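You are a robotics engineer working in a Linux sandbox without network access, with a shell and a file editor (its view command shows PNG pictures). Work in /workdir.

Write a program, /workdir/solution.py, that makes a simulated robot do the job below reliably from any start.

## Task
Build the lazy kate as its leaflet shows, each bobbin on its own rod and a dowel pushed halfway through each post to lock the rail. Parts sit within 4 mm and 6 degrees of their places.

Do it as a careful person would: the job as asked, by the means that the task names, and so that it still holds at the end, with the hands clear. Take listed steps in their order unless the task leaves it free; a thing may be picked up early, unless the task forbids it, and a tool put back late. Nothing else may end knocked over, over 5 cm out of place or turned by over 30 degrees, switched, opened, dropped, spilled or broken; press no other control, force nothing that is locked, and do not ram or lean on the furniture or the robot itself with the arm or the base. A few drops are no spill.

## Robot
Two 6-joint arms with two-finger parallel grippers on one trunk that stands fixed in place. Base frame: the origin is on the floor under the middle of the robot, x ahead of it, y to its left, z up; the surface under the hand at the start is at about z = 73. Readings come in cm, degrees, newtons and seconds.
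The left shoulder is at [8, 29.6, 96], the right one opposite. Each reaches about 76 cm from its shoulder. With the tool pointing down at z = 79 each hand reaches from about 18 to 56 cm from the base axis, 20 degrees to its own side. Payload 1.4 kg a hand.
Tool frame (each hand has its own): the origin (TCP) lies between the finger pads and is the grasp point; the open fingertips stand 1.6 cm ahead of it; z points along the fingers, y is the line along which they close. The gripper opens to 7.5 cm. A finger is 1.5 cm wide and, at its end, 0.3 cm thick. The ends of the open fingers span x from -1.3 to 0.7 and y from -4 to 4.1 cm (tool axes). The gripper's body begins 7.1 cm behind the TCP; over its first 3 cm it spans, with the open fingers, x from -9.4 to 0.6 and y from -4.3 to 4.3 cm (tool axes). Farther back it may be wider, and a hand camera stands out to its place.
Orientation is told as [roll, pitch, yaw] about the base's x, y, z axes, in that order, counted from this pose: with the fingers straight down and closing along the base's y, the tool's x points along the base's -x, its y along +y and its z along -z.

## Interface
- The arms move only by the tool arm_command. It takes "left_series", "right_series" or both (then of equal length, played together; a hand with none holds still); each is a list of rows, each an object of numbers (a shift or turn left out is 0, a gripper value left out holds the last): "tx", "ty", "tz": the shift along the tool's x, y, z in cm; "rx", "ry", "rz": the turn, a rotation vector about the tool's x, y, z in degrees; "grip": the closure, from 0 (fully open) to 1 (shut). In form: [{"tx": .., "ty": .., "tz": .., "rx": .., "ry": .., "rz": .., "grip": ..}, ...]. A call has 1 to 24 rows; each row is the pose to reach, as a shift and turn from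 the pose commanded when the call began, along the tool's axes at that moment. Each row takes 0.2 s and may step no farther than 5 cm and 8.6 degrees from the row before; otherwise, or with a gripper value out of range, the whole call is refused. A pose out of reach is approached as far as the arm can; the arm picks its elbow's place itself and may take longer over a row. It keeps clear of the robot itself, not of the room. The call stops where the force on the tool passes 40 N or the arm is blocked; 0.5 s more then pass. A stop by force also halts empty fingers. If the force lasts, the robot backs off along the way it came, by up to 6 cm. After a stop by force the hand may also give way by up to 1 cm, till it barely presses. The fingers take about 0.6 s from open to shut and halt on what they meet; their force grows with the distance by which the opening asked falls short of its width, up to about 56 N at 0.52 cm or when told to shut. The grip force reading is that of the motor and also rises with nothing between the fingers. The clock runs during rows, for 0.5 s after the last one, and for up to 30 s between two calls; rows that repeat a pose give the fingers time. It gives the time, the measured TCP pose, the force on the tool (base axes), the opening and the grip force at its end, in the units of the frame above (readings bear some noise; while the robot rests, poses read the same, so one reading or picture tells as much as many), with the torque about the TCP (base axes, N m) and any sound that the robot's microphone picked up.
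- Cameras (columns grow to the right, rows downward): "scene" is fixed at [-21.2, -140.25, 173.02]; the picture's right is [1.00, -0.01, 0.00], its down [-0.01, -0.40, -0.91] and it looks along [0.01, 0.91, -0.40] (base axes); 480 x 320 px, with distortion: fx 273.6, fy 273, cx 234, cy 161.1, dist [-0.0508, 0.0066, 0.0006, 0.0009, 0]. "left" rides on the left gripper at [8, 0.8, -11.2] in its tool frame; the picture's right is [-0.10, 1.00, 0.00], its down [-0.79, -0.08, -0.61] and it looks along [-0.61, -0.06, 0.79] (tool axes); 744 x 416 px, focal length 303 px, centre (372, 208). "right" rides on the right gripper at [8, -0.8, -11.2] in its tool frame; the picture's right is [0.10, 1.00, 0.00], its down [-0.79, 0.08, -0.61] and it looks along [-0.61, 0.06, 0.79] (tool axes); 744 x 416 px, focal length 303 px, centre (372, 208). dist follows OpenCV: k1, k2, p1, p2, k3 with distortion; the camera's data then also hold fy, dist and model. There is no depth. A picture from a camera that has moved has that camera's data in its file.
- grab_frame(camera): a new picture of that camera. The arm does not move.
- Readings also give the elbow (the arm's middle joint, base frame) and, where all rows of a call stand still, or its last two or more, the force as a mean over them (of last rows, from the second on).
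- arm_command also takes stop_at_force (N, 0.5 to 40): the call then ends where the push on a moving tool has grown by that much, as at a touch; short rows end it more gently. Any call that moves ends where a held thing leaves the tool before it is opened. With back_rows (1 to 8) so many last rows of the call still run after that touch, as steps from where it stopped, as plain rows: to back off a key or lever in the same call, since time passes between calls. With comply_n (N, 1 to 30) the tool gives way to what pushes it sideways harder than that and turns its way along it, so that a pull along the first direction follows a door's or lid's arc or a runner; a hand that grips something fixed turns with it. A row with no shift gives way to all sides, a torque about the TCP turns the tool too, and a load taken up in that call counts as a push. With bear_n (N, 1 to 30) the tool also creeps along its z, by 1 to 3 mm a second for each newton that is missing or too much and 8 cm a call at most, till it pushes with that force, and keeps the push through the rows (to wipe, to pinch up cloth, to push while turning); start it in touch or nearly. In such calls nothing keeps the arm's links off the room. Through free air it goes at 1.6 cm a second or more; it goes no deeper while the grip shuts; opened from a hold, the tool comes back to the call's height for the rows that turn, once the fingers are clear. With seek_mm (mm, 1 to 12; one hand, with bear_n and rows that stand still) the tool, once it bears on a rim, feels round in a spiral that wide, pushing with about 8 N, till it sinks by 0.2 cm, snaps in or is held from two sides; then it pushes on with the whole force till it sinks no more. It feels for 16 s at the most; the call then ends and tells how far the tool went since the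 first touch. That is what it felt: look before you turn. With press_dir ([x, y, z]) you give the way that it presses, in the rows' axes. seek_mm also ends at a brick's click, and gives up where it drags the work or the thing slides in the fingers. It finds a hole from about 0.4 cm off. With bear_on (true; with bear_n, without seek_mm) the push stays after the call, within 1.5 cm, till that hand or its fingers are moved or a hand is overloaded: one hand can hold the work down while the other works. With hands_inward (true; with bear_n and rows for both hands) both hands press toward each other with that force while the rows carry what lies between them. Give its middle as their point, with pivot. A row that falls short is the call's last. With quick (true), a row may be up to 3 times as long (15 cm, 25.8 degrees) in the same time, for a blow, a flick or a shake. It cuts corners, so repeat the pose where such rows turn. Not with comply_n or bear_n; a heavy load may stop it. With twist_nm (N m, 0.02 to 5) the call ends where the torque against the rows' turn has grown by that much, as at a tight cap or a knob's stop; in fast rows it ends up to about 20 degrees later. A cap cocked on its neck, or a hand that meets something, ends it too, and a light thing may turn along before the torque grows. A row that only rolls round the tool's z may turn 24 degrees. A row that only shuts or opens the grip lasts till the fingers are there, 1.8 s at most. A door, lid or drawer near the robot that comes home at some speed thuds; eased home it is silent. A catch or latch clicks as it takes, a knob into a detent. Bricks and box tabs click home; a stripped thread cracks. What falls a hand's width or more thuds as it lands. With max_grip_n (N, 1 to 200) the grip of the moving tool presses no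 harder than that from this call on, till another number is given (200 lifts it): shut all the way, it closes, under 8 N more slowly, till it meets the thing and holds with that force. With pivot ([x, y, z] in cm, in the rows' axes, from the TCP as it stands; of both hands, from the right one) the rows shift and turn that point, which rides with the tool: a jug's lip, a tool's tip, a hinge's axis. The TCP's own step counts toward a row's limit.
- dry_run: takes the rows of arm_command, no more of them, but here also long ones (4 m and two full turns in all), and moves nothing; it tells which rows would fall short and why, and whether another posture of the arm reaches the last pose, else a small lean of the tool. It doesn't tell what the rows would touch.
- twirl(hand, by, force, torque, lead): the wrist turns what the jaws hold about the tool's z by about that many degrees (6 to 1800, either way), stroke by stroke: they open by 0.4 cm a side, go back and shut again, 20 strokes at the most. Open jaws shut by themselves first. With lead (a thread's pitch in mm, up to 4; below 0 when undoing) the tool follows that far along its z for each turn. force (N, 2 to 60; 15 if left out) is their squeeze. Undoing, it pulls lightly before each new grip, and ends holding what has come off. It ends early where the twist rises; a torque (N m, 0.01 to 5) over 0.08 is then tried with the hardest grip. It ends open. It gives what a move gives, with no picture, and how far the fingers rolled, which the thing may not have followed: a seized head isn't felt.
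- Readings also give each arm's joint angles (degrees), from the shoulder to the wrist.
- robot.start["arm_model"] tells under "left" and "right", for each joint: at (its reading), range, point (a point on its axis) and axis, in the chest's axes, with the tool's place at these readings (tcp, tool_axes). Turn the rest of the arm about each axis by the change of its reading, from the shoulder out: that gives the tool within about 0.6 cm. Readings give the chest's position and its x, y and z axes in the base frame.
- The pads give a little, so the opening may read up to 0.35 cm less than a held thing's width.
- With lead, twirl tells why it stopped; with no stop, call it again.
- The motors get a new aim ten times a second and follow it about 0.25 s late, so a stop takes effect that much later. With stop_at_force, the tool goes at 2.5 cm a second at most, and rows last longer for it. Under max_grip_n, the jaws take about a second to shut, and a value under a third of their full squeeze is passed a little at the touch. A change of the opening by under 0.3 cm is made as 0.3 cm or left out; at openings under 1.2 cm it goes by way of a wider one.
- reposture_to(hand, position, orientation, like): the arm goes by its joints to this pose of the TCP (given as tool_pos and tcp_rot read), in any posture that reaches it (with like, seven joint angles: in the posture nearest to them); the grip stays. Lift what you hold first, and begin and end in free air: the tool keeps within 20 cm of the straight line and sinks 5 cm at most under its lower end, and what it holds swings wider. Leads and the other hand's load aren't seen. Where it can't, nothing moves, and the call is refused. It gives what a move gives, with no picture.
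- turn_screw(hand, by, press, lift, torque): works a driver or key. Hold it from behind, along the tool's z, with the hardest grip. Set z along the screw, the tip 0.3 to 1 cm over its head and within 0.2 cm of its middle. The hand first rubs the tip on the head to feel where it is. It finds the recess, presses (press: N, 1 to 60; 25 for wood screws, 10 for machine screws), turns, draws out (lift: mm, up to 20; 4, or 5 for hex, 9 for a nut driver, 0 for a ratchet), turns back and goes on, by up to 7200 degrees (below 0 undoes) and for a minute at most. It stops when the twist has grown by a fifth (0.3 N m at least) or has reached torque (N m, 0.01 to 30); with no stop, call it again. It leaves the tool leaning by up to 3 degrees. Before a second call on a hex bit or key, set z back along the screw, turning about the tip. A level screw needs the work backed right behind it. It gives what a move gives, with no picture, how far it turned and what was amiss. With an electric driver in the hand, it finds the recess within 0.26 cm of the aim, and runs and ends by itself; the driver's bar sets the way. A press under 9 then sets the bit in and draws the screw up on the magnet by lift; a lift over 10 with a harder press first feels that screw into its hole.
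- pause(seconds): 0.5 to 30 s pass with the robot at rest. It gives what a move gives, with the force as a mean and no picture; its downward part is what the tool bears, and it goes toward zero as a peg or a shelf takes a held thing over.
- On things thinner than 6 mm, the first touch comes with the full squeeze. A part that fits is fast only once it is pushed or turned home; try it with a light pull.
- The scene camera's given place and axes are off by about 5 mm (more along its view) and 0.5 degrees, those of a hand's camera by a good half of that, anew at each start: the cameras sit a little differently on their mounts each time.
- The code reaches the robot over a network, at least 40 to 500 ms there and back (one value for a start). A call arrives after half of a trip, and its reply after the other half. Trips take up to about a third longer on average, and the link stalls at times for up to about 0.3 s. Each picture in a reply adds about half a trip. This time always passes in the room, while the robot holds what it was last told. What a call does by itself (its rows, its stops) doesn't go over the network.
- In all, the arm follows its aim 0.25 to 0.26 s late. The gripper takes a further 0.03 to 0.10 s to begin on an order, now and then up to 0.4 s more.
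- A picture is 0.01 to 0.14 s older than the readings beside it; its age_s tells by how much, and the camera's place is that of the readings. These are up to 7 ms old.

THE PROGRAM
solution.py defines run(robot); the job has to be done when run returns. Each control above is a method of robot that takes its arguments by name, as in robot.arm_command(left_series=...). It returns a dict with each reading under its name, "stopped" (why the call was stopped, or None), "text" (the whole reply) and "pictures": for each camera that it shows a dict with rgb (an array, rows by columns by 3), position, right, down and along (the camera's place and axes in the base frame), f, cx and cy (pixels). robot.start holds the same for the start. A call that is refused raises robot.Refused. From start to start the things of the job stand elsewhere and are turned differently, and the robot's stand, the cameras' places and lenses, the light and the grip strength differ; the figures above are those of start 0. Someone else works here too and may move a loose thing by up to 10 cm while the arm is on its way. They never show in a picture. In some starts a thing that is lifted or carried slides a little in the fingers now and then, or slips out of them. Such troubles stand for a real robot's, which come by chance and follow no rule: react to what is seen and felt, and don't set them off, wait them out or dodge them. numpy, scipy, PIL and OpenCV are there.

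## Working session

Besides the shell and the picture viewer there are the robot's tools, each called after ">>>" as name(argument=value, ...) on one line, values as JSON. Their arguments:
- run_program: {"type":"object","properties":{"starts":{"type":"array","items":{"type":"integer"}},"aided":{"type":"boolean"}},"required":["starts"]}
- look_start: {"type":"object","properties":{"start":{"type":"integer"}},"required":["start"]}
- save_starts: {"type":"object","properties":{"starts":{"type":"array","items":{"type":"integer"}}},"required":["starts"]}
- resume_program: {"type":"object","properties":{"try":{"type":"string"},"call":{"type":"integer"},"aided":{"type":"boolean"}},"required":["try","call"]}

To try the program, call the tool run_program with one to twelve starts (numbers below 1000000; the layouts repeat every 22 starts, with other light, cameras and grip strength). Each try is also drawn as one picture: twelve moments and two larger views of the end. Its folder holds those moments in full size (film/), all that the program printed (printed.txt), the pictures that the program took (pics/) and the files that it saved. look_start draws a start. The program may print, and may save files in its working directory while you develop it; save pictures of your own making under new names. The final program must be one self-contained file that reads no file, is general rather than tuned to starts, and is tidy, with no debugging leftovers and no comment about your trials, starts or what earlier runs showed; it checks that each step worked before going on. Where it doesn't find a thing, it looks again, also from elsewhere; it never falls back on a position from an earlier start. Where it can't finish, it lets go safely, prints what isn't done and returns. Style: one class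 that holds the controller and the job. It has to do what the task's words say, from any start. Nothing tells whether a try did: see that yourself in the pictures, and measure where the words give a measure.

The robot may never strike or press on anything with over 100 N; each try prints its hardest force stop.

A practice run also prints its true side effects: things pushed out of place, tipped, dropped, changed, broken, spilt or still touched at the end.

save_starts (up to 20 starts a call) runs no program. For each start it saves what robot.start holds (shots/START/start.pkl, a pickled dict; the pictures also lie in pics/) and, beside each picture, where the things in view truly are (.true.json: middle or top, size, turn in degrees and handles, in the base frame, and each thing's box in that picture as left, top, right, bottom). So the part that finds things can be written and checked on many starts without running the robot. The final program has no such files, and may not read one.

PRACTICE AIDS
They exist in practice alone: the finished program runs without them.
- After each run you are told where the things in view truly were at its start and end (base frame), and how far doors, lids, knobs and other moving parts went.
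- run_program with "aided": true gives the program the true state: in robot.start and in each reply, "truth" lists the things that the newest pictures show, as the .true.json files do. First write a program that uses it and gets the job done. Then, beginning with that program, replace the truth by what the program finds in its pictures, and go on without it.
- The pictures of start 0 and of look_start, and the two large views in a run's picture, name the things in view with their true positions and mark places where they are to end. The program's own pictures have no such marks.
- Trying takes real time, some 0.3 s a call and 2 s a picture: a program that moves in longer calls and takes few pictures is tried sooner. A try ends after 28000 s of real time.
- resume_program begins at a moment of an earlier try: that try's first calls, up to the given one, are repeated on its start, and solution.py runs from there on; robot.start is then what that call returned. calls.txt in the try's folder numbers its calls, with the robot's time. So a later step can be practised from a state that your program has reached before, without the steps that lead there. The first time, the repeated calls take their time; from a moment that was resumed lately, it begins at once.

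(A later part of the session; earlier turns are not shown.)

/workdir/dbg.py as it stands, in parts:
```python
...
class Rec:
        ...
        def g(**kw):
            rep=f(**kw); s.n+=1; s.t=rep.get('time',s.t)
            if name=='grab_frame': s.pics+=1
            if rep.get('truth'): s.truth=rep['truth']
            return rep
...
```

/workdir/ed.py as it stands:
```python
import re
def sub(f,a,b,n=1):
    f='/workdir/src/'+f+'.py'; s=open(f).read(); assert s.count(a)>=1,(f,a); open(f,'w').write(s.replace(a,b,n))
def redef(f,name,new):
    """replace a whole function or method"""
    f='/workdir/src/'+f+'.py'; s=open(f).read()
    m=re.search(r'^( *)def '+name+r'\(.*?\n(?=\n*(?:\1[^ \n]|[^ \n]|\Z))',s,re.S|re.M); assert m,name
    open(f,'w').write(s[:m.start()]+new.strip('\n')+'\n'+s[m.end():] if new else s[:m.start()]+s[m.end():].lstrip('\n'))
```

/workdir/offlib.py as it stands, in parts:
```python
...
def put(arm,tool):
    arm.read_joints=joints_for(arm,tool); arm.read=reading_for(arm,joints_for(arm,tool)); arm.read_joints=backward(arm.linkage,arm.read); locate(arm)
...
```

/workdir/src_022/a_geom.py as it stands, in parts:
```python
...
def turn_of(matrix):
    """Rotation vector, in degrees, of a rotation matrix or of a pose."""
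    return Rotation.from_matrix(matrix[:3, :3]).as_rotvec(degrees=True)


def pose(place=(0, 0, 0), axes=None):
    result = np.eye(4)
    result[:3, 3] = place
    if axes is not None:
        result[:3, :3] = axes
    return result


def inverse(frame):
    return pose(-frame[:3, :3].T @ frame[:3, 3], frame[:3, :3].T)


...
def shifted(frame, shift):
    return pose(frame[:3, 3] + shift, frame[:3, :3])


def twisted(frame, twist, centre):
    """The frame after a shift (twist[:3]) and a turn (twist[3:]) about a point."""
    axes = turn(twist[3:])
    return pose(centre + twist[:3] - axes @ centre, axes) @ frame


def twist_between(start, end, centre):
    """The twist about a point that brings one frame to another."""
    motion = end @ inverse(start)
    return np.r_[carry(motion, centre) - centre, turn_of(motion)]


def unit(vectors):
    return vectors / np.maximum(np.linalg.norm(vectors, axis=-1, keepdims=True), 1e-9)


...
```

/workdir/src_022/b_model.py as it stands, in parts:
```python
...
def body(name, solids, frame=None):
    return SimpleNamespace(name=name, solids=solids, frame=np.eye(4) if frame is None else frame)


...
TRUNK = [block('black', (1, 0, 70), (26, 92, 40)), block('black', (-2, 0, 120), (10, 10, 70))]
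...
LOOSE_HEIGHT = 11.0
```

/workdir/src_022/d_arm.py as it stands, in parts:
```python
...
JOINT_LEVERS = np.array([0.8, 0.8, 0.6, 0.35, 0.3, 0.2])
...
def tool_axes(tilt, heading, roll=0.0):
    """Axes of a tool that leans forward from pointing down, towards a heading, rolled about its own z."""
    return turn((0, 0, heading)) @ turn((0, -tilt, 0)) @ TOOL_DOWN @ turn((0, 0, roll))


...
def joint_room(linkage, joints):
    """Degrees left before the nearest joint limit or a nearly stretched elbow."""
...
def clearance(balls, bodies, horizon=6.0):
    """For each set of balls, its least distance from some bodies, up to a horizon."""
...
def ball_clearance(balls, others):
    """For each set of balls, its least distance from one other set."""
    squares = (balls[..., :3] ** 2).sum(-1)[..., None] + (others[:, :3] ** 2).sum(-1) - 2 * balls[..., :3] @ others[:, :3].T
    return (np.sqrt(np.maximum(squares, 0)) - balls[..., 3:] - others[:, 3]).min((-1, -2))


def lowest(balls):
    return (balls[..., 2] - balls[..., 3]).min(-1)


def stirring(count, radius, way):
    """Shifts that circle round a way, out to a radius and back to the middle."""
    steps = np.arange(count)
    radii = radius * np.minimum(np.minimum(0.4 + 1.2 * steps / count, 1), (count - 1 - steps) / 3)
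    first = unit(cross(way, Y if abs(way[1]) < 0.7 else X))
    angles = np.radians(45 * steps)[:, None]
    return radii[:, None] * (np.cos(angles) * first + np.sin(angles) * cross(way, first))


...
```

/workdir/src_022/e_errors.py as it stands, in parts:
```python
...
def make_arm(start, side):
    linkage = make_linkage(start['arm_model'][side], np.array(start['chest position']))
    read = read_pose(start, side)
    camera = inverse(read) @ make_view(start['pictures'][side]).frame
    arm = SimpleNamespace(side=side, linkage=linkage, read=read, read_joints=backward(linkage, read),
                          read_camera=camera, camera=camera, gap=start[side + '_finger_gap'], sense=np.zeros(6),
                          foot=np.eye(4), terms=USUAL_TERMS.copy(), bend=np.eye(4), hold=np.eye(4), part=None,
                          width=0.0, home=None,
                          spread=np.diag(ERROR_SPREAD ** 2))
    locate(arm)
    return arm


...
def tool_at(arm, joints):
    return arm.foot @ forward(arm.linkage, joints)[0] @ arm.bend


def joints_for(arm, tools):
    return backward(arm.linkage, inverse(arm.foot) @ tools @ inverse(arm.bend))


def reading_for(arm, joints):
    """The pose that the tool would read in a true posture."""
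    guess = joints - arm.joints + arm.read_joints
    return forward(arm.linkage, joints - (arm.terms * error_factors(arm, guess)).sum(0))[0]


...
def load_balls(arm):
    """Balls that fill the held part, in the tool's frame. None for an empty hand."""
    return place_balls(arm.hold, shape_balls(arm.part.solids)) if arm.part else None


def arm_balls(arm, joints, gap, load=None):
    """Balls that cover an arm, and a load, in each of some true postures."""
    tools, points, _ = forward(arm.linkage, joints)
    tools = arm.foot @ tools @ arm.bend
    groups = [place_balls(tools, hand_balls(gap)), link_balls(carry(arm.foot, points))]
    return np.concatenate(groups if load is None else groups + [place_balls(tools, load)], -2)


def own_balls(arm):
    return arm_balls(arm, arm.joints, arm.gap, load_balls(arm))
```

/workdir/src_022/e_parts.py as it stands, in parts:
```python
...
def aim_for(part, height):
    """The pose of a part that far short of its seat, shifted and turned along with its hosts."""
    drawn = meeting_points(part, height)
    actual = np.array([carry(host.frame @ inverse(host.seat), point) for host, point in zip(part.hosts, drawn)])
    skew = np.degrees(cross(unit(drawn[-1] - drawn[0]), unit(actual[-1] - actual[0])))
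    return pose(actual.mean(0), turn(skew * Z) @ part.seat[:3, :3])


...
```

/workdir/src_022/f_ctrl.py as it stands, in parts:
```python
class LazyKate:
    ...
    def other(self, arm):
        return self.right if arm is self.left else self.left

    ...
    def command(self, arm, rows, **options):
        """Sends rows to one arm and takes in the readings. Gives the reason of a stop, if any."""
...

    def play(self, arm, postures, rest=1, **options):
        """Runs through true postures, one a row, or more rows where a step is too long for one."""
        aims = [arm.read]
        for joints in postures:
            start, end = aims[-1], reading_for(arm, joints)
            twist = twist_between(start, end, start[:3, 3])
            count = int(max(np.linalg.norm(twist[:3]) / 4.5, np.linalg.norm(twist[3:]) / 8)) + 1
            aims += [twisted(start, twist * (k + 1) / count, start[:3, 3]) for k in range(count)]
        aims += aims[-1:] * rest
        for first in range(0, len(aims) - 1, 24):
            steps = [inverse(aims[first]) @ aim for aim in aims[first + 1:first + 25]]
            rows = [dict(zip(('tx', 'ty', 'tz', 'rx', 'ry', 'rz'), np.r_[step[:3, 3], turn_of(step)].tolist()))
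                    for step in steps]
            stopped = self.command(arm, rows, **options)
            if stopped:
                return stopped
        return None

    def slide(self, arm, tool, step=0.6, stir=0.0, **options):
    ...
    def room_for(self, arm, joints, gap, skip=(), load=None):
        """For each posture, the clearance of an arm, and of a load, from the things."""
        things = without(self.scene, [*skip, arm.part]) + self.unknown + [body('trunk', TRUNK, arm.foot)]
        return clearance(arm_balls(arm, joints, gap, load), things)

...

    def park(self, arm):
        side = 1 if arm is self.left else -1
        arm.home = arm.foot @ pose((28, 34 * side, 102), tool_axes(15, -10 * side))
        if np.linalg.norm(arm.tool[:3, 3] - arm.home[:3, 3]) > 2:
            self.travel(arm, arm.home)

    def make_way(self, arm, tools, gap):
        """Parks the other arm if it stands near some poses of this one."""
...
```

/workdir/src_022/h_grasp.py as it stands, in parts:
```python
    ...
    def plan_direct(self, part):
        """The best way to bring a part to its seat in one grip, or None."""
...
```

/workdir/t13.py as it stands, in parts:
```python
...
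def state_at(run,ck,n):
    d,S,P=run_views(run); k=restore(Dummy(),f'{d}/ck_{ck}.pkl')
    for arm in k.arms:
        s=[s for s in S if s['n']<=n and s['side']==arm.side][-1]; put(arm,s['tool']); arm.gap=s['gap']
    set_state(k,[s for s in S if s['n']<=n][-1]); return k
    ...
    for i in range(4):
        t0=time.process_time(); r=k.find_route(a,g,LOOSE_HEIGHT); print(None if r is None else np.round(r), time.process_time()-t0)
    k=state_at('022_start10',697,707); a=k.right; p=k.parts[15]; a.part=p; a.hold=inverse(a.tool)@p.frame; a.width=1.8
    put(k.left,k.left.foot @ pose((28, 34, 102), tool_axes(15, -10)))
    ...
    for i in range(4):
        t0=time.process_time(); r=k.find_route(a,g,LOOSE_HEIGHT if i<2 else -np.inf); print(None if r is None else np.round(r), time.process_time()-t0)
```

```bash
cd /workdir && cat > /tmp/e1.py <<'E'
exec(open('/workdir/ed.py').read())
redef('f_ctrl','play','''
    def play(self, arm, postures, rest=1, **options):
        """Runs through true postures, one a row, or more rows where a step is too long for one."""
        aims = [reading_for(arm, joints) for joints in postures]
        aims += aims[-1:] * rest
        for _ in range(12):
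            rows, at = [], arm.read
            while aims and len(rows) < 24:
                twist = twist_between(at, aims[0], at[:3, 3])
                count = int(max(np.linalg.norm(twist[:3]) / 4.5, np.linalg.norm(twist[3:]) / 8)) + 1
                at = aims.pop(0) if count == 1 else twisted(at, twist / count, at[:3, 3])
                step = inverse(arm.read) @ at
                rows.append(dict(zip(('tx', 'ty', 'tz', 'rx', 'ry', 'rz'), np.r_[step[:3, 3], turn_of(step)].tolist())))
            stopped = self.command(arm, rows, **options)
            if stopped or not aims:
                return stopped
        return 'the way is too long'
''')
redef('f_ctrl','find_route','''
    def waypoints(self, arm, ends, count):
        """Postures that may lead from one to another: backed off, raised, and a number at random between the two."""
        tools = tool_at(arm, ends)
        lifts = np.array([(0, -a, -b, a + b - c, 0, 0) for a, b, c in ((8, 0, 0), (18, 0, 8), (30, -8, 15))])
        raised = ends[:, None] + lifts
        near = [shifted(tool @ pose((0, 0, -back)), rise * Z) for tool in tools for back in (0, 4, 9) for rise in (0, 4, 8, 14)]
        joints = np.vstack([*raised, raised.mean(0), joints_for(arm, np.array(near))])
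        if count:
            between = tool_at(arm, ends[0] + self.random.uniform(-0.1, 1.1, (count, 1)) * (ends[1] - ends[0]))
            between[:, :3, 3] += self.random.uniform((-14, -8, 0), (8, 8, 18), (count, 3))
            joints = np.vstack([joints, joints_for(arm, between)]) + self.random.normal(0, 5, (len(joints) + count, 6))
        return joints[(joint_room(arm.linkage, joints) > 5) & (tool_at(arm, joints)[:, 2, 3] < 42)]

    def find_route(self, arm, goal):
        """Postures on a free way to a goal, or None. Passing near things or low between the loose parts counts as a risk."""
        load, ends, others = load_balls(arm), np.array([arm.joints, goal]), own_balls(self.other(arm))

        def measure(joints):
            balls = arm_balls(arm, joints, arm.gap, load)
            room = np.minimum(self.room_for(arm, joints, arm.gap, load=load), ball_clearance(balls, others) - 2.5)
            return room, lowest(balls), tool_at(arm, joints)[:, :3, 3]

        end_room, end_height, end_places = measure(ends)

        def risk(joints):
            room, height, places = measure(joints)
            away = places[:, None] - end_places
            gained = (room[:, None] - end_room + 0.3) / (0.2 * np.linalg.norm(away, axis=-1) + 0.01)
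            leeway = np.maximum(gained.max(1), (room - 1) / 1.5)
            climb = (end_height - 4 + 0.8 * np.linalg.norm(away[..., :2], axis=-1)).min(1)
            low = height < np.minimum(climb, LOOSE_HEIGHT)
            return np.where(leeway > 0.1, 80 * np.maximum(1 - leeway, 0) ** 2 + 50 * low, np.inf)

        nodes, known, route = ends, {}, None
        for count, bearable in ((0, 12), (30, 30), (60, 60), (120, np.inf)):
            nodes = np.vstack([nodes, self.waypoints(arm, ends, count)])
            risks = risk(nodes)
            nodes, risks = nodes[np.isfinite(risks)], risks[np.isfinite(risks)]
            path = cheapest_path(nodes, risks, risk, known)
            route = None if path is None else nodes[path]
            if path and sum(known[edge] for edge in zip(path, path[1:])) < bearable:
                break
        return route
''')
redef('f_ctrl','travel','''
    def paced(self, arm, route):
        """A route as postures one row apart, which lie closer together where it is tight."""
        postures = []
        for start, end in zip(route, route[1:]):
            fine = np.linspace(start, end, int(np.linalg.norm((end - start) * JOINT_LEVERS) / 0.5) + 2)
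            tools = tool_at(arm, fine)
            room = self.room_for(arm, fine[::4], arm.gap, load=load_balls(arm)).repeat(4)[:len(fine) - 1]
            shifts = np.linalg.norm(np.diff(tools[:, :3, 3], axis=0), axis=1)
            turns = np.degrees(np.linalg.norm(np.diff(tools[:, :3, :3], axis=0), axis=(1, 2)) / np.sqrt(2))
            rows = np.r_[0, np.cumsum(np.maximum(shifts, turns / 1.8) / np.clip(0.8 + 0.55 * room, 1.0, 3.6))]
            marks = np.linspace(0, rows[-1], int(rows[-1]) + 2)[1:]
            postures += [start + (end - start) * share for share in np.interp(marks, rows, np.linspace(0, 1, len(rows)))]
        return postures

    def travel(self, arm, tool, may_park=True):
        """Takes the tool to a pose by a free way, if need be after parking the other arm."""
        goal = joints_for(arm, tool)
        if np.abs(goal - arm.joints).max() < 0.2:
            return
        route = self.find_route(arm, goal)
        if route is None and may_park and not self.other(arm).part:
            self.park(self.other(arm))
            route = self.find_route(arm, goal)
        if route is None:
            raise RuntimeError(f'there is no free way for the {arm.side} arm')
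        stopped = self.play(arm, self.paced(arm, route), rest=2)
        if stopped or np.linalg.norm(arm.tool[:3, 3] - tool[:3, 3]) > 2.5:
            raise RuntimeError(f'the {arm.side} arm did not arrive: {stopped}')
''')
redef('f_ctrl','park','''
    def park(self, arm):
        side = 1 if arm is self.left else -1
        home = arm.foot @ pose((28, 34 * side, 102), tool_axes(15, -10 * side))
        if np.linalg.norm(arm.tool[:3, 3] - home[:3, 3]) > 2:
            self.travel(arm, home, may_park=False)
''')
sub('e_errors',"width=0.0, home=None,\n                          spread","width=0.0, spread")
sub('d_arm','''def stirring(''','''def cheapest_path(nodes, risks, risk, known):
    """The cheapest path through some postures from the first to the second, or None.

    The risk along a step is only worked out once it lies on a promising path, and is kept in known.
    """
    lengths = np.linalg.norm((nodes[:, None] - nodes) * JOINT_LEVERS, axis=-1) + 5
    costs, checked = lengths + np.maximum(risks[:, None], risks), np.zeros(lengths.shape, bool)

    def search(graph):
        totals, before = dijkstra(graph, indices=1, return_predecessors=True)
        path = [0]
        while np.isfinite(totals[0]) and path[-1] != 1:
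            path.append(before[path[-1]])
        return path if len(path) > 1 else None

    def check(a, b):
        if (a, b) not in known:
            known[a, b] = known[b, a] = risk(np.linspace(nodes[a], nodes[b], int(lengths[a, b] / 1.2))).max()
        costs[a, b] = costs[b, a] = lengths[a, b] + known[a, b]
        checked[a, b] = checked[b, a] = True

    for edge in list(known):
        check(*edge)
    for _ in range(120):
        path = search(costs) or []
        open_steps = [edge for edge in zip(path, path[1:]) if not checked[edge]]
        if not open_steps:
            break
        check(*open_steps[0])
        check(*open_steps[-1])
    return search(np.where(checked, costs, np.inf))


def stirring(''')
E
python /tmp/e1.py && sed -i 's/k.find_route(a,g,LOOSE_HEIGHT)/k.find_route(a,g)/; s/k.find_route(a,g,LOOSE_HEIGHT if i<2 else -np.inf)/k.find_route(a,g)/' t13.py && python t13.py
```

```text
[ 0.75  8.29 14.03] tilt 16 head -70 [-33.86  32.33  -4.55 -39.97  -9.39 -39.84] [1.87] 12.321766179744563
[ 10.55 -13.82  16.43 -16.73  -5.15 -19.84] [6.]
[[-34.  32.  -5. -40.  -9. -40.]
 [-33.  29. -17. -24. -10. -41.]
 [ 11. -14.  16. -17.  -5. -20.]] 0.09549971999999995
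[[-34.  32.  -5. -40.  -9. -40.]
 [-33.  29. -17. -24. -10. -41.]
 [ 11. -14.  16. -17.  -5. -20.]] 0.09540384000000002
[[-34.  32.  -5. -40.  -9. -40.]
 [-33.  29. -17. -24. -10. -41.]
 [ 11. -14.  16. -17.  -5. -20.]] 0.09255254999999996
[[-34.  32.  -5. -40.  -9. -40.]
 [-33.  29. -17. -24. -10. -41.]
 [ 11. -14.  16. -17.  -5. -20.]] 0.09279607899999998
[ -13.43   33.56   22.82 -104.98    9.76    8.68] [ 42.73  21.74  32.64 -94.78 -31.43 -32.12] tilt 50 head 0 [1.14 1.35]
None 3.6557120989999996
None 3.4486607400000002
None 3.461828549
None 3.5199805489999996
```

```bash
cd /workdir && cat > /tmp/t.py <<'E'
__name__='x'
exec(open('/workdir/t13.py').read())
k=state_at('022_start10',697,707); a=k.right; p=k.parts[15]; a.part=p; a.hold=inverse(a.tool)@p.frame; a.width=1.8
put(k.left,k.left.foot @ pose((28, 34, 102), tool_axes(15, -10)))
pl=k.plan_direct(p); goal=aim_for(p,p.depth+2.5)@pl.twin@inverse(a.hold); g=joints_for(a,goal)
load=load_balls(a)
for nm,T in (('start',a.tool),('goal',goal)):
  print(nm,T[:3,3])
  for d in ((0,0,1),(-1,0,0),(-1,0,1),tuple(-T[:3,2])):
    J=joints_for(a,np.array([shifted(T,unit(np.array(d,float))*s) for s in (0,1,2,3,4,6,8,12)]))
    print(np.array(d),k.room_for(a,J,a.gap,load=load),k.room_for(a,J,a.gap),joint_room(a.linkage,J))
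J=g[None]
for th in k.scene+[body('trunk', TRUNK, a.foot)]:
    c=clearance(arm_balls(a,J,a.gap,load),[th])[0]
    if c<4: print(th.name,c)
E
python /tmp/t.py
```

```text
start [ 10.34 -36.97   8.39]
[0 0 1] [1.14 2.14 3.14 4.14 5.14 6.   6.   6.  ] [5.28 6.   6.   6.   6.   6.   6.   6.  ] [62.18 62.7  63.31 64.   64.77 66.58 68.22 68.21]
[-1  0  0] [1.14 1.14 1.25 1.82 2.62 2.84 2.84 2.84] [5.28 5.28 5.28 5.32 5.32 5.21 5.21 6.  ] [62.18 59.41 56.7  54.04 51.43 46.36 41.47 32.17]
[-1  0  1] [1.14 1.85 2.56 3.33 4.2  6.   6.   6.  ] [5.28 5.98 6.   6.   6.   6.   6.   6.  ] [62.18 60.57 59.05 57.6  56.23 53.74 51.58 48.3 ]
[-0.77 -0.    0.64] [1.14 1.78 2.42 3.17 4.03 5.86 6.   6.  ] [5.28 5.91 6.   6.   6.   6.   6.   6.  ] [62.18 60.37 58.63 56.97 55.39 52.46 49.85 45.63]
goal [-3.62 -3.46 10.45]
[0 0 1] [1.35 1.34 1.27 1.21 1.52 2.12 2.72 3.87] [1.35 1.34 1.27 1.21 1.52 2.12 3.35 6.  ] [46.57 46.59 46.6  46.62 46.64 46.67 46.7  46.76]
[-1  0  0] [ 1.35  2.25  2.5   2.7   3.18  4.63  2.74 -1.26] [ 1.35  2.25  3.18  4.13  5.09  4.74  2.74 -1.26] [46.57 45.84 45.09 44.32 43.53 41.89 40.18 36.65]
[-1  0  1] [1.35 1.98 2.53 3.13 3.77 5.25 5.27 3.89] [1.35 1.98 2.53 3.13 3.77 5.25 5.27 3.89] [46.57 46.07 45.56 45.03 44.5  43.4  42.27 39.9 ]
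[-0.77 -0.    0.64] [1.35 2.04 2.66 3.34 4.01 5.54 4.69 2.76] [1.35 2.04 2.66 3.34 4.01 5.54 4.69 2.76] [46.57 46.02 45.46 44.89 44.3  43.1  41.84 39.23]
base 2.4999031173238984
rod 3.782029608371316
rod 3.6161933101151984
yellow bobbin 1.3484866538514653
blue bobbin 1.480432624620453
rail 2.3655560403914375
```

```bash
cd /workdir && cat >> /tmp/t.py <<'E'
ends=np.array([a.joints,g]); W=k.waypoints(a,ends,0); T=tool_at(a,W)
for w,t in zip(W,T): print(np.round(w),t[:3,3],k.room_for(a,w[None],a.gap,load=load),ball_clearance(arm_balls(a,w[None],a.gap,load),own_balls(k.left)))
E
python /tmp/t.py | tail -34
```

```text
rail 2.3655560403914375
[-13.  26.  23. -97.  10.   9.] [  9.28 -36.72  12.94] [5.69] [53.16]
[-13.  16.  23. -95.  10.   9.] [  9.54 -36.76  20.68] [6.] [51.48]
[-13.   4.  31. -98.  10.   9.] [  6.69 -36.12  25.45] [6.] [49.46]
[ 43.  14.  33. -87. -31. -32.] [-4.7  -4.41 14.38] [2.1] [30.03]
[ 43.   4.  33. -85. -31. -32.] [-4.7  -4.27 20.85] [3.73] [30.32]
[ 43.  -8.  41. -88. -31. -32.] [-6.78 -6.2  24.19] [6.] [33.17]
[ 15.  20.  28. -92. -11. -12.] [  5.23 -18.12  13.18] [0.82] [44.17]
[ 15.  10.  28. -90. -11. -12.] [  5.43 -17.99  20.32] [3.56] [43.49]
[ 15.  -2.  36. -93. -11. -12.] [  2.69 -18.72  24.41] [4.92] [44.09]
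[ -13.   34.   23. -105.   10.    9.] [ 10.34 -36.96   8.39] [1.14] [53.75]
[-13.  28.  20. -97.  10.   9.] [ 10.34 -36.96  12.39] [5.14] [53.36]
[-13.  24.  16. -89.  10.   9.] [ 10.34 -36.96  16.39] [6.] [53.04]
[-13.  20.   8. -76.  10.   9.] [ 10.34 -36.96  22.39] [6.] [52.24]
[ -14.   25.   30. -103.   11.    9.] [  7.26 -36.97  10.95] [4.03] [53.23]
[-14.  20.  26. -94.  11.   9.] [  7.26 -36.97  14.95] [6.] [52.41]
[-14.  16.  21. -85.  11.   9.] [  7.26 -36.97  18.95] [6.] [51.65]
[-14.  12.  11. -72.  11.   9.] [  7.26 -36.97  24.95] [6.] [51.01]
[-16.  14.  36. -98.  12.  10.] [  3.41 -36.99  14.15] [6.] [51.45]
[-16.   9.  31. -89.  12.  10.] [  3.41 -36.99  18.15] [6.] [50.56]
[-16.   6.  25. -79.  12.  10.] [  3.41 -36.99  22.15] [6.] [49.98]
[-16.   3.  14. -66.  12.  10.] [  3.41 -36.99  28.15] [6.] [49.61]
[ 43.  22.  33. -95. -31. -32.] [-3.63 -3.45 10.45] [1.35] [30.3]
[ 43.  16.  29. -86. -31. -32.] [-3.63 -3.45 14.45] [1.52] [29.05]
[ 43.  12.  24. -77. -31. -32.] [-3.63 -3.45 18.45] [2.72] [28.2]
[ 42.   9.  14. -63. -31. -32.] [-3.63 -3.45 24.45] [5.28] [27.76]
[ 46.  14.  35. -88. -34. -35.] [-6.71 -3.46 12.99] [4.01] [29.69]
[ 46.  10.  31. -79. -34. -35.] [-6.71 -3.46 16.99] [5.19] [28.71]
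[ 46.   6.  25. -70. -34. -35.] [-6.71 -3.46 20.99] [6.] [28.14]
[ 46.   4.  13. -56. -33. -35.] [-6.71 -3.46 26.99] [6.] [28.14]
[ 51.   6.  37. -78. -37. -40.] [-10.56  -3.47  16.18] [4.03] [29.36]
[ 51.   2.  31. -68. -37. -40.] [-10.56  -3.47  20.18] [5.87] [28.8]
[ 51.  -0.  23. -59. -37. -40.] [-10.56  -3.47  24.18] [6.] [28.56]
[ 51.  -1.  10. -45. -37. -40.] [-10.56  -3.47  30.18] [6.] [28.1]
```

```bash
cd /workdir && cat >> /tmp/t.py <<'E'
_cp=cheapest_path
def cheapest_path(nodes,risks,risk,known):
    r=_cp(nodes,risks,risk,known); print(len(nodes),len(known),r,risks[:6]); print({k:round(v,1) for k,v in list(known.items())[::2][:60]})
    print(risk(np.linspace(nodes[0],nodes[3],8)),risk(np.linspace(nodes[1],nodes[6],8)))
    return r
k.find_route(a,g)
E
python /tmp/t.py | tail -12 | cut -c1-900
```

```text
34 312 None [0. 0. 0. 0. 0. 0.]
{(0, 1): inf, (0, 10): 0.0, (10, 1): inf, (0, 22): inf, (22, 1): 0.0, (0, 11): 0.0, (11, 1): inf, (10, 22): inf, (0, 2): 0.0, (2, 1): inf, (0, 14): 0.0, (14, 1): inf, (0, 8): 0.0, (8, 1): inf, (0, 5): inf, (5, 1): 0.0, (11, 22): inf, (0, 12): 0.0, (12, 1): inf, (2, 22): inf, (0, 15): 0.0, (15, 1): inf, (0, 26): inf, (26, 1): 0.0, (14, 22): inf, (8, 22): inf, (0, 24): inf, (24, 1): inf, (10, 5): inf, (0, 3): 0.0, (3, 1): inf, (12, 22): inf, (0, 16): 0.0, (16, 1): inf, (15, 22): inf, (10, 26): inf, (0, 27): inf, (27, 1): 0.0, (11, 5): inf, (8, 5): inf, (0, 13): 0.0, (13, 1): inf, (2, 5): inf, (3, 22): inf, (0, 18): 0.0, (18, 1): inf, (0, 6): inf, (6, 1): 30.8, (0, 9): 0.0, (9, 1): inf, (14, 5): inf, (16, 22): inf, (11, 26): inf, (8, 26): inf, (2, 26): inf, (12, 5): inf, (10, 27): inf, (0, 19): 0.0, (19, 1): inf, (0, 25): inf}
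[0. 0. 0. 0. 0. 0. 0. 0.] [ 0.    4.07 30.77  0.    0.    0.    0.    0.  ]
83 624 None [0. 0. 0. 0. 0. 0.]
{(0, 1): inf, (0, 10): 0.0, (10, 1): inf, (0, 22): inf, (22, 1): 0.0, (0, 11): 0.0, (11, 1): inf, (10, 22): inf, (0, 2): 0.0, (2, 1): inf, (0, 14): 0.0, (14, 1): inf, (0, 8): 0.0, (8, 1): inf, (0, 5): inf, (5, 1): 0.0, (11, 22): inf, (0, 12): 0.0, (12, 1): inf, (2, 22): inf, (0, 15): 0.0, (15, 1): inf, (0, 26): inf, (26, 1): 0.0, (14, 22): inf, (8, 22): inf, (0, 24): inf, (24, 1): inf, (10, 5): inf, (0, 3): 0.0, (3, 1): inf, (12, 22): inf, (0, 16): 0.0, (16, 1): inf, (15, 22): inf, (10, 26): inf, (0, 27): inf, (27, 1): 0.0, (11, 5): inf, (8, 5): inf, (0, 13): 0.0, (13, 1): inf, (2, 5): inf, (3, 22): inf, (0, 18): 0.0, (18, 1): inf, (0, 6): inf, (6, 1): 30.8, (0, 9): 0.0, (9, 1): inf, (14, 5): inf, (16, 22): inf, (11, 26): inf, (8, 26): inf, (2, 26): inf, (12, 5): inf, (10, 27): inf, (0, 19): 0.0, (19, 1): inf, (0, 25): inf}
[0. 0. 0. 0. 0. 0. 0. 0.] [ 0.    4.07 30.77  0.    0.    0.    0.    0.  ]
164 956 None [0. 0. 0. 0. 0. 0.]
{(0, 1): inf, (0, 10): 0.0, (10, 1): inf, (0, 22): inf, (22, 1): 0.0, (0, 11): 0.0, (11, 1): inf, (10, 22): inf, (0, 2): 0.0, (2, 1): inf, (0, 14): 0.0, (14, 1): inf, (0, 8): 0.0, (8, 1): inf, (0, 5): inf, (5, 1): 0.0, (11, 22): inf, (0, 12): 0.0, (12, 1): inf, (2, 22): inf, (0, 15): 0.0, (15, 1): inf, (0, 26): inf, (26, 1): 0.0, (14, 22): inf, (8, 22): inf, (0, 24): inf, (24, 1): inf, (10, 5): inf, (0, 3): 0.0, (3, 1): inf, (12, 22): inf, (0, 16): 0.0, (16, 1): inf, (15, 22): inf, (10, 26): inf, (0, 27): inf, (27, 1): 0.0, (11, 5): inf, (8, 5): inf, (0, 13): 0.0, (13, 1): inf, (2, 5): inf, (3, 22): inf, (0, 18): 0.0, (18, 1): inf, (0, 6): inf, (6, 1): 30.8, (0, 9): 0.0, (9, 1): inf, (14, 5): inf, (16, 22): inf, (11, 26): inf, (8, 26): inf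, (2, 26): inf, (12, 5): inf, (10, 27): inf, (0, 19): 0.0, (19, 1): inf, (0, 25): inf}
[0. 0. 0. 0. 0. 0. 0. 0.] [ 0.    4.07 30.77  0.    0.    0.    0.    0.  ]
286 1274 None [0. 0. 0. 0. 0. 0.]
{(0, 1): inf, (0, 10): 0.0, (10, 1): inf, (0, 22): inf, (22, 1): 0.0, (0, 11): 0.0, (11, 1): inf, (10, 22): inf, (0, 2): 0.0, (2, 1): inf, (0, 14): 0.0, (14, 1): inf, (0, 8): 0.0, (8, 1): inf, (0, 5): inf, (5, 1): 0.0, (11, 22): inf, (0, 12): 0.0, (12, 1): inf, (2, 22): inf, (0, 15): 0.0, (15, 1): inf, (0, 26): inf, (26, 1): 0.0, (14, 22): inf, (8, 22): inf, (0, 24): inf, (24, 1): inf, (10, 5): inf, (0, 3): 0.0, (3, 1): inf, (12, 22): inf, (0, 16): 0.0, (16, 1): inf, (15, 22): inf, (10, 26): inf, (0, 27): inf, (27, 1): 0.0, (11, 5): inf, (8, 5): inf, (0, 13): 0.0, (13, 1): inf, (2, 5): inf, (3, 22): inf, (0, 18): 0.0, (18, 1): inf, (0, 6): inf, (6, 1): 30.8, (0, 9): 0.0, (9, 1): inf, (14, 5): inf, (16, 22): inf, (11, 26): inf, (8, 26): inf, (2, 26): inf, (12, 5): inf, (10, 27): inf, (0, 19): 0.0, (19, 1): inf, (0, 25): inf}
[0. 0. 0. 0. 0. 0. 0. 0.] [ 0.    4.07 30.77  0.    0.    0.    0.    0.  ]
```

```bash
cd /workdir && cat > /tmp/e1.py <<'E'
exec(open('/workdir/ed.py').read())
redef('d_arm','cheapest_path','''
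def cheapest_path(nodes, risks, risk, known):
    """The cheapest path through some postures from the first to the second, or None.

    The risks along a step are only worked out once it lies on a promising path, and are kept in known.
    Steps that pass near a place where another one was blocked become less promising.
    """
    places = nodes * JOINT_LEVERS
    lengths = np.linalg.norm(places[:, None] - places, axis=-1) + 1e-6
    hopes, costs = lengths + 5 + np.maximum(risks[:, None], risks), np.full(lengths.shape, np.nan)

    def search(graph):
        totals, before = dijkstra(graph, indices=1, return_predecessors=True)
        path = [0]
        while np.isfinite(totals[0]) and path[-1] != 1:
            path.append(before[path[-1]])
        return path if len(path) > 1 else None

    def check(a, b):
        if (a, b) not in known:
            known[a, b] = risk(np.linspace(nodes[a], nodes[b], int(lengths[a, b] / 1.2) + 4))
        costs[a, b] = costs[b, a] = lengths[a, b] + 5 + known[a, b].max()
        blocked = np.linspace(places[a], places[b], len(known[a, b]))[known[a, b] > 40]
        if len(blocked):
            squares = ((places - blocked[len(blocked) // 2]) ** 2).sum(1)
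            along = (squares[:, None] - squares + lengths ** 2) / (2 * lengths)
            nearest = np.clip(along, 0, lengths)
            hopes[:] += 30 * np.exp(-(squares[:, None] - nearest * (2 * along - nearest)) / 25)

    for step in list(known):
        check(*step)
    for _ in range(80):
        path = search(np.where(np.isnan(costs), hopes, costs)) or []
        open_steps = [step for step in zip(path, path[1:]) if np.isnan(costs[step])]
        if not open_steps:
            break
        for step in open_steps:
            check(*step)
    return search(np.where(np.isnan(costs), np.inf, costs))
''')
sub('f_ctrl',"if path and sum(known[edge] for edge in zip(path, path[1:])) < bearable:","if path and max(known.get((a, b), known.get((b, a))).max() for a, b in zip(path, path[1:])) < bearable:")
E
python /tmp/e1.py && python t13.py
```

```text
[ 0.75  8.29 14.03] tilt 16 head -70 [-33.86  32.33  -4.55 -39.97  -9.39 -39.84] [1.87] 12.321766179744563
[ 10.55 -13.82  16.43 -16.73  -5.15 -19.84] [6.]
[[-34.  32.  -5. -40.  -9. -40.]
 [-33.  29. -17. -24. -10. -41.]
 [ 11. -14.  16. -17.  -5. -20.]] 0.025838909999999937
[[-34.  32.  -5. -40.  -9. -40.]
 [-33.  29. -17. -24. -10. -41.]
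 [ 11. -14.  16. -17.  -5. -20.]] 0.02268199999999998
[[-34.  32.  -5. -40.  -9. -40.]
 [-33.  29. -17. -24. -10. -41.]
 [ 11. -14.  16. -17.  -5. -20.]] 0.022480950000000055
[[-34.  32.  -5. -40.  -9. -40.]
 [-33.  29. -17. -24. -10. -41.]
 [ 11. -14.  16. -17.  -5. -20.]] 0.021479369999999998
[ -13.43   33.56   22.82 -104.98    9.76    8.68] [ 42.73  21.74  32.64 -94.78 -31.43 -32.12] tilt 50 head 0 [1.14 1.35]
[[ -13.   34.   23. -105.   10.    9.]
 [  15.   -4.   35.  -70.  -12.  -16.]
 [  43.   -8.   41.  -88.  -31.  -32.]
 [  43.   22.   33.  -95.  -31.  -32.]] 0.12285024999999994
[[ -13.   34.   23. -105.   10.    9.]
 [  21.   -9.   32.  -67.  -23.  -22.]
 [  43.   -8.   41.  -88.  -31.  -32.]
 [  43.   22.   33.  -95.  -31.  -32.]] 0.09772893999999999
[[ -13.   34.   23. -105.   10.    9.]
 [  15.   -2.   36.  -93.  -11.  -12.]
 [  43.   -8.   41.  -88.  -31.  -32.]
 [  43.   22.   33.  -95.  -31.  -32.]] 0.11459952000000007
[[ -13.   34.   23. -105.   10.    9.]
 [  15.   -2.   36.  -93.  -11.  -12.]
 [  43.   -8.   41.  -88.  -31.  -32.]
 [  43.   22.   33.  -95.  -31.  -32.]] 0.11456475999999993
```

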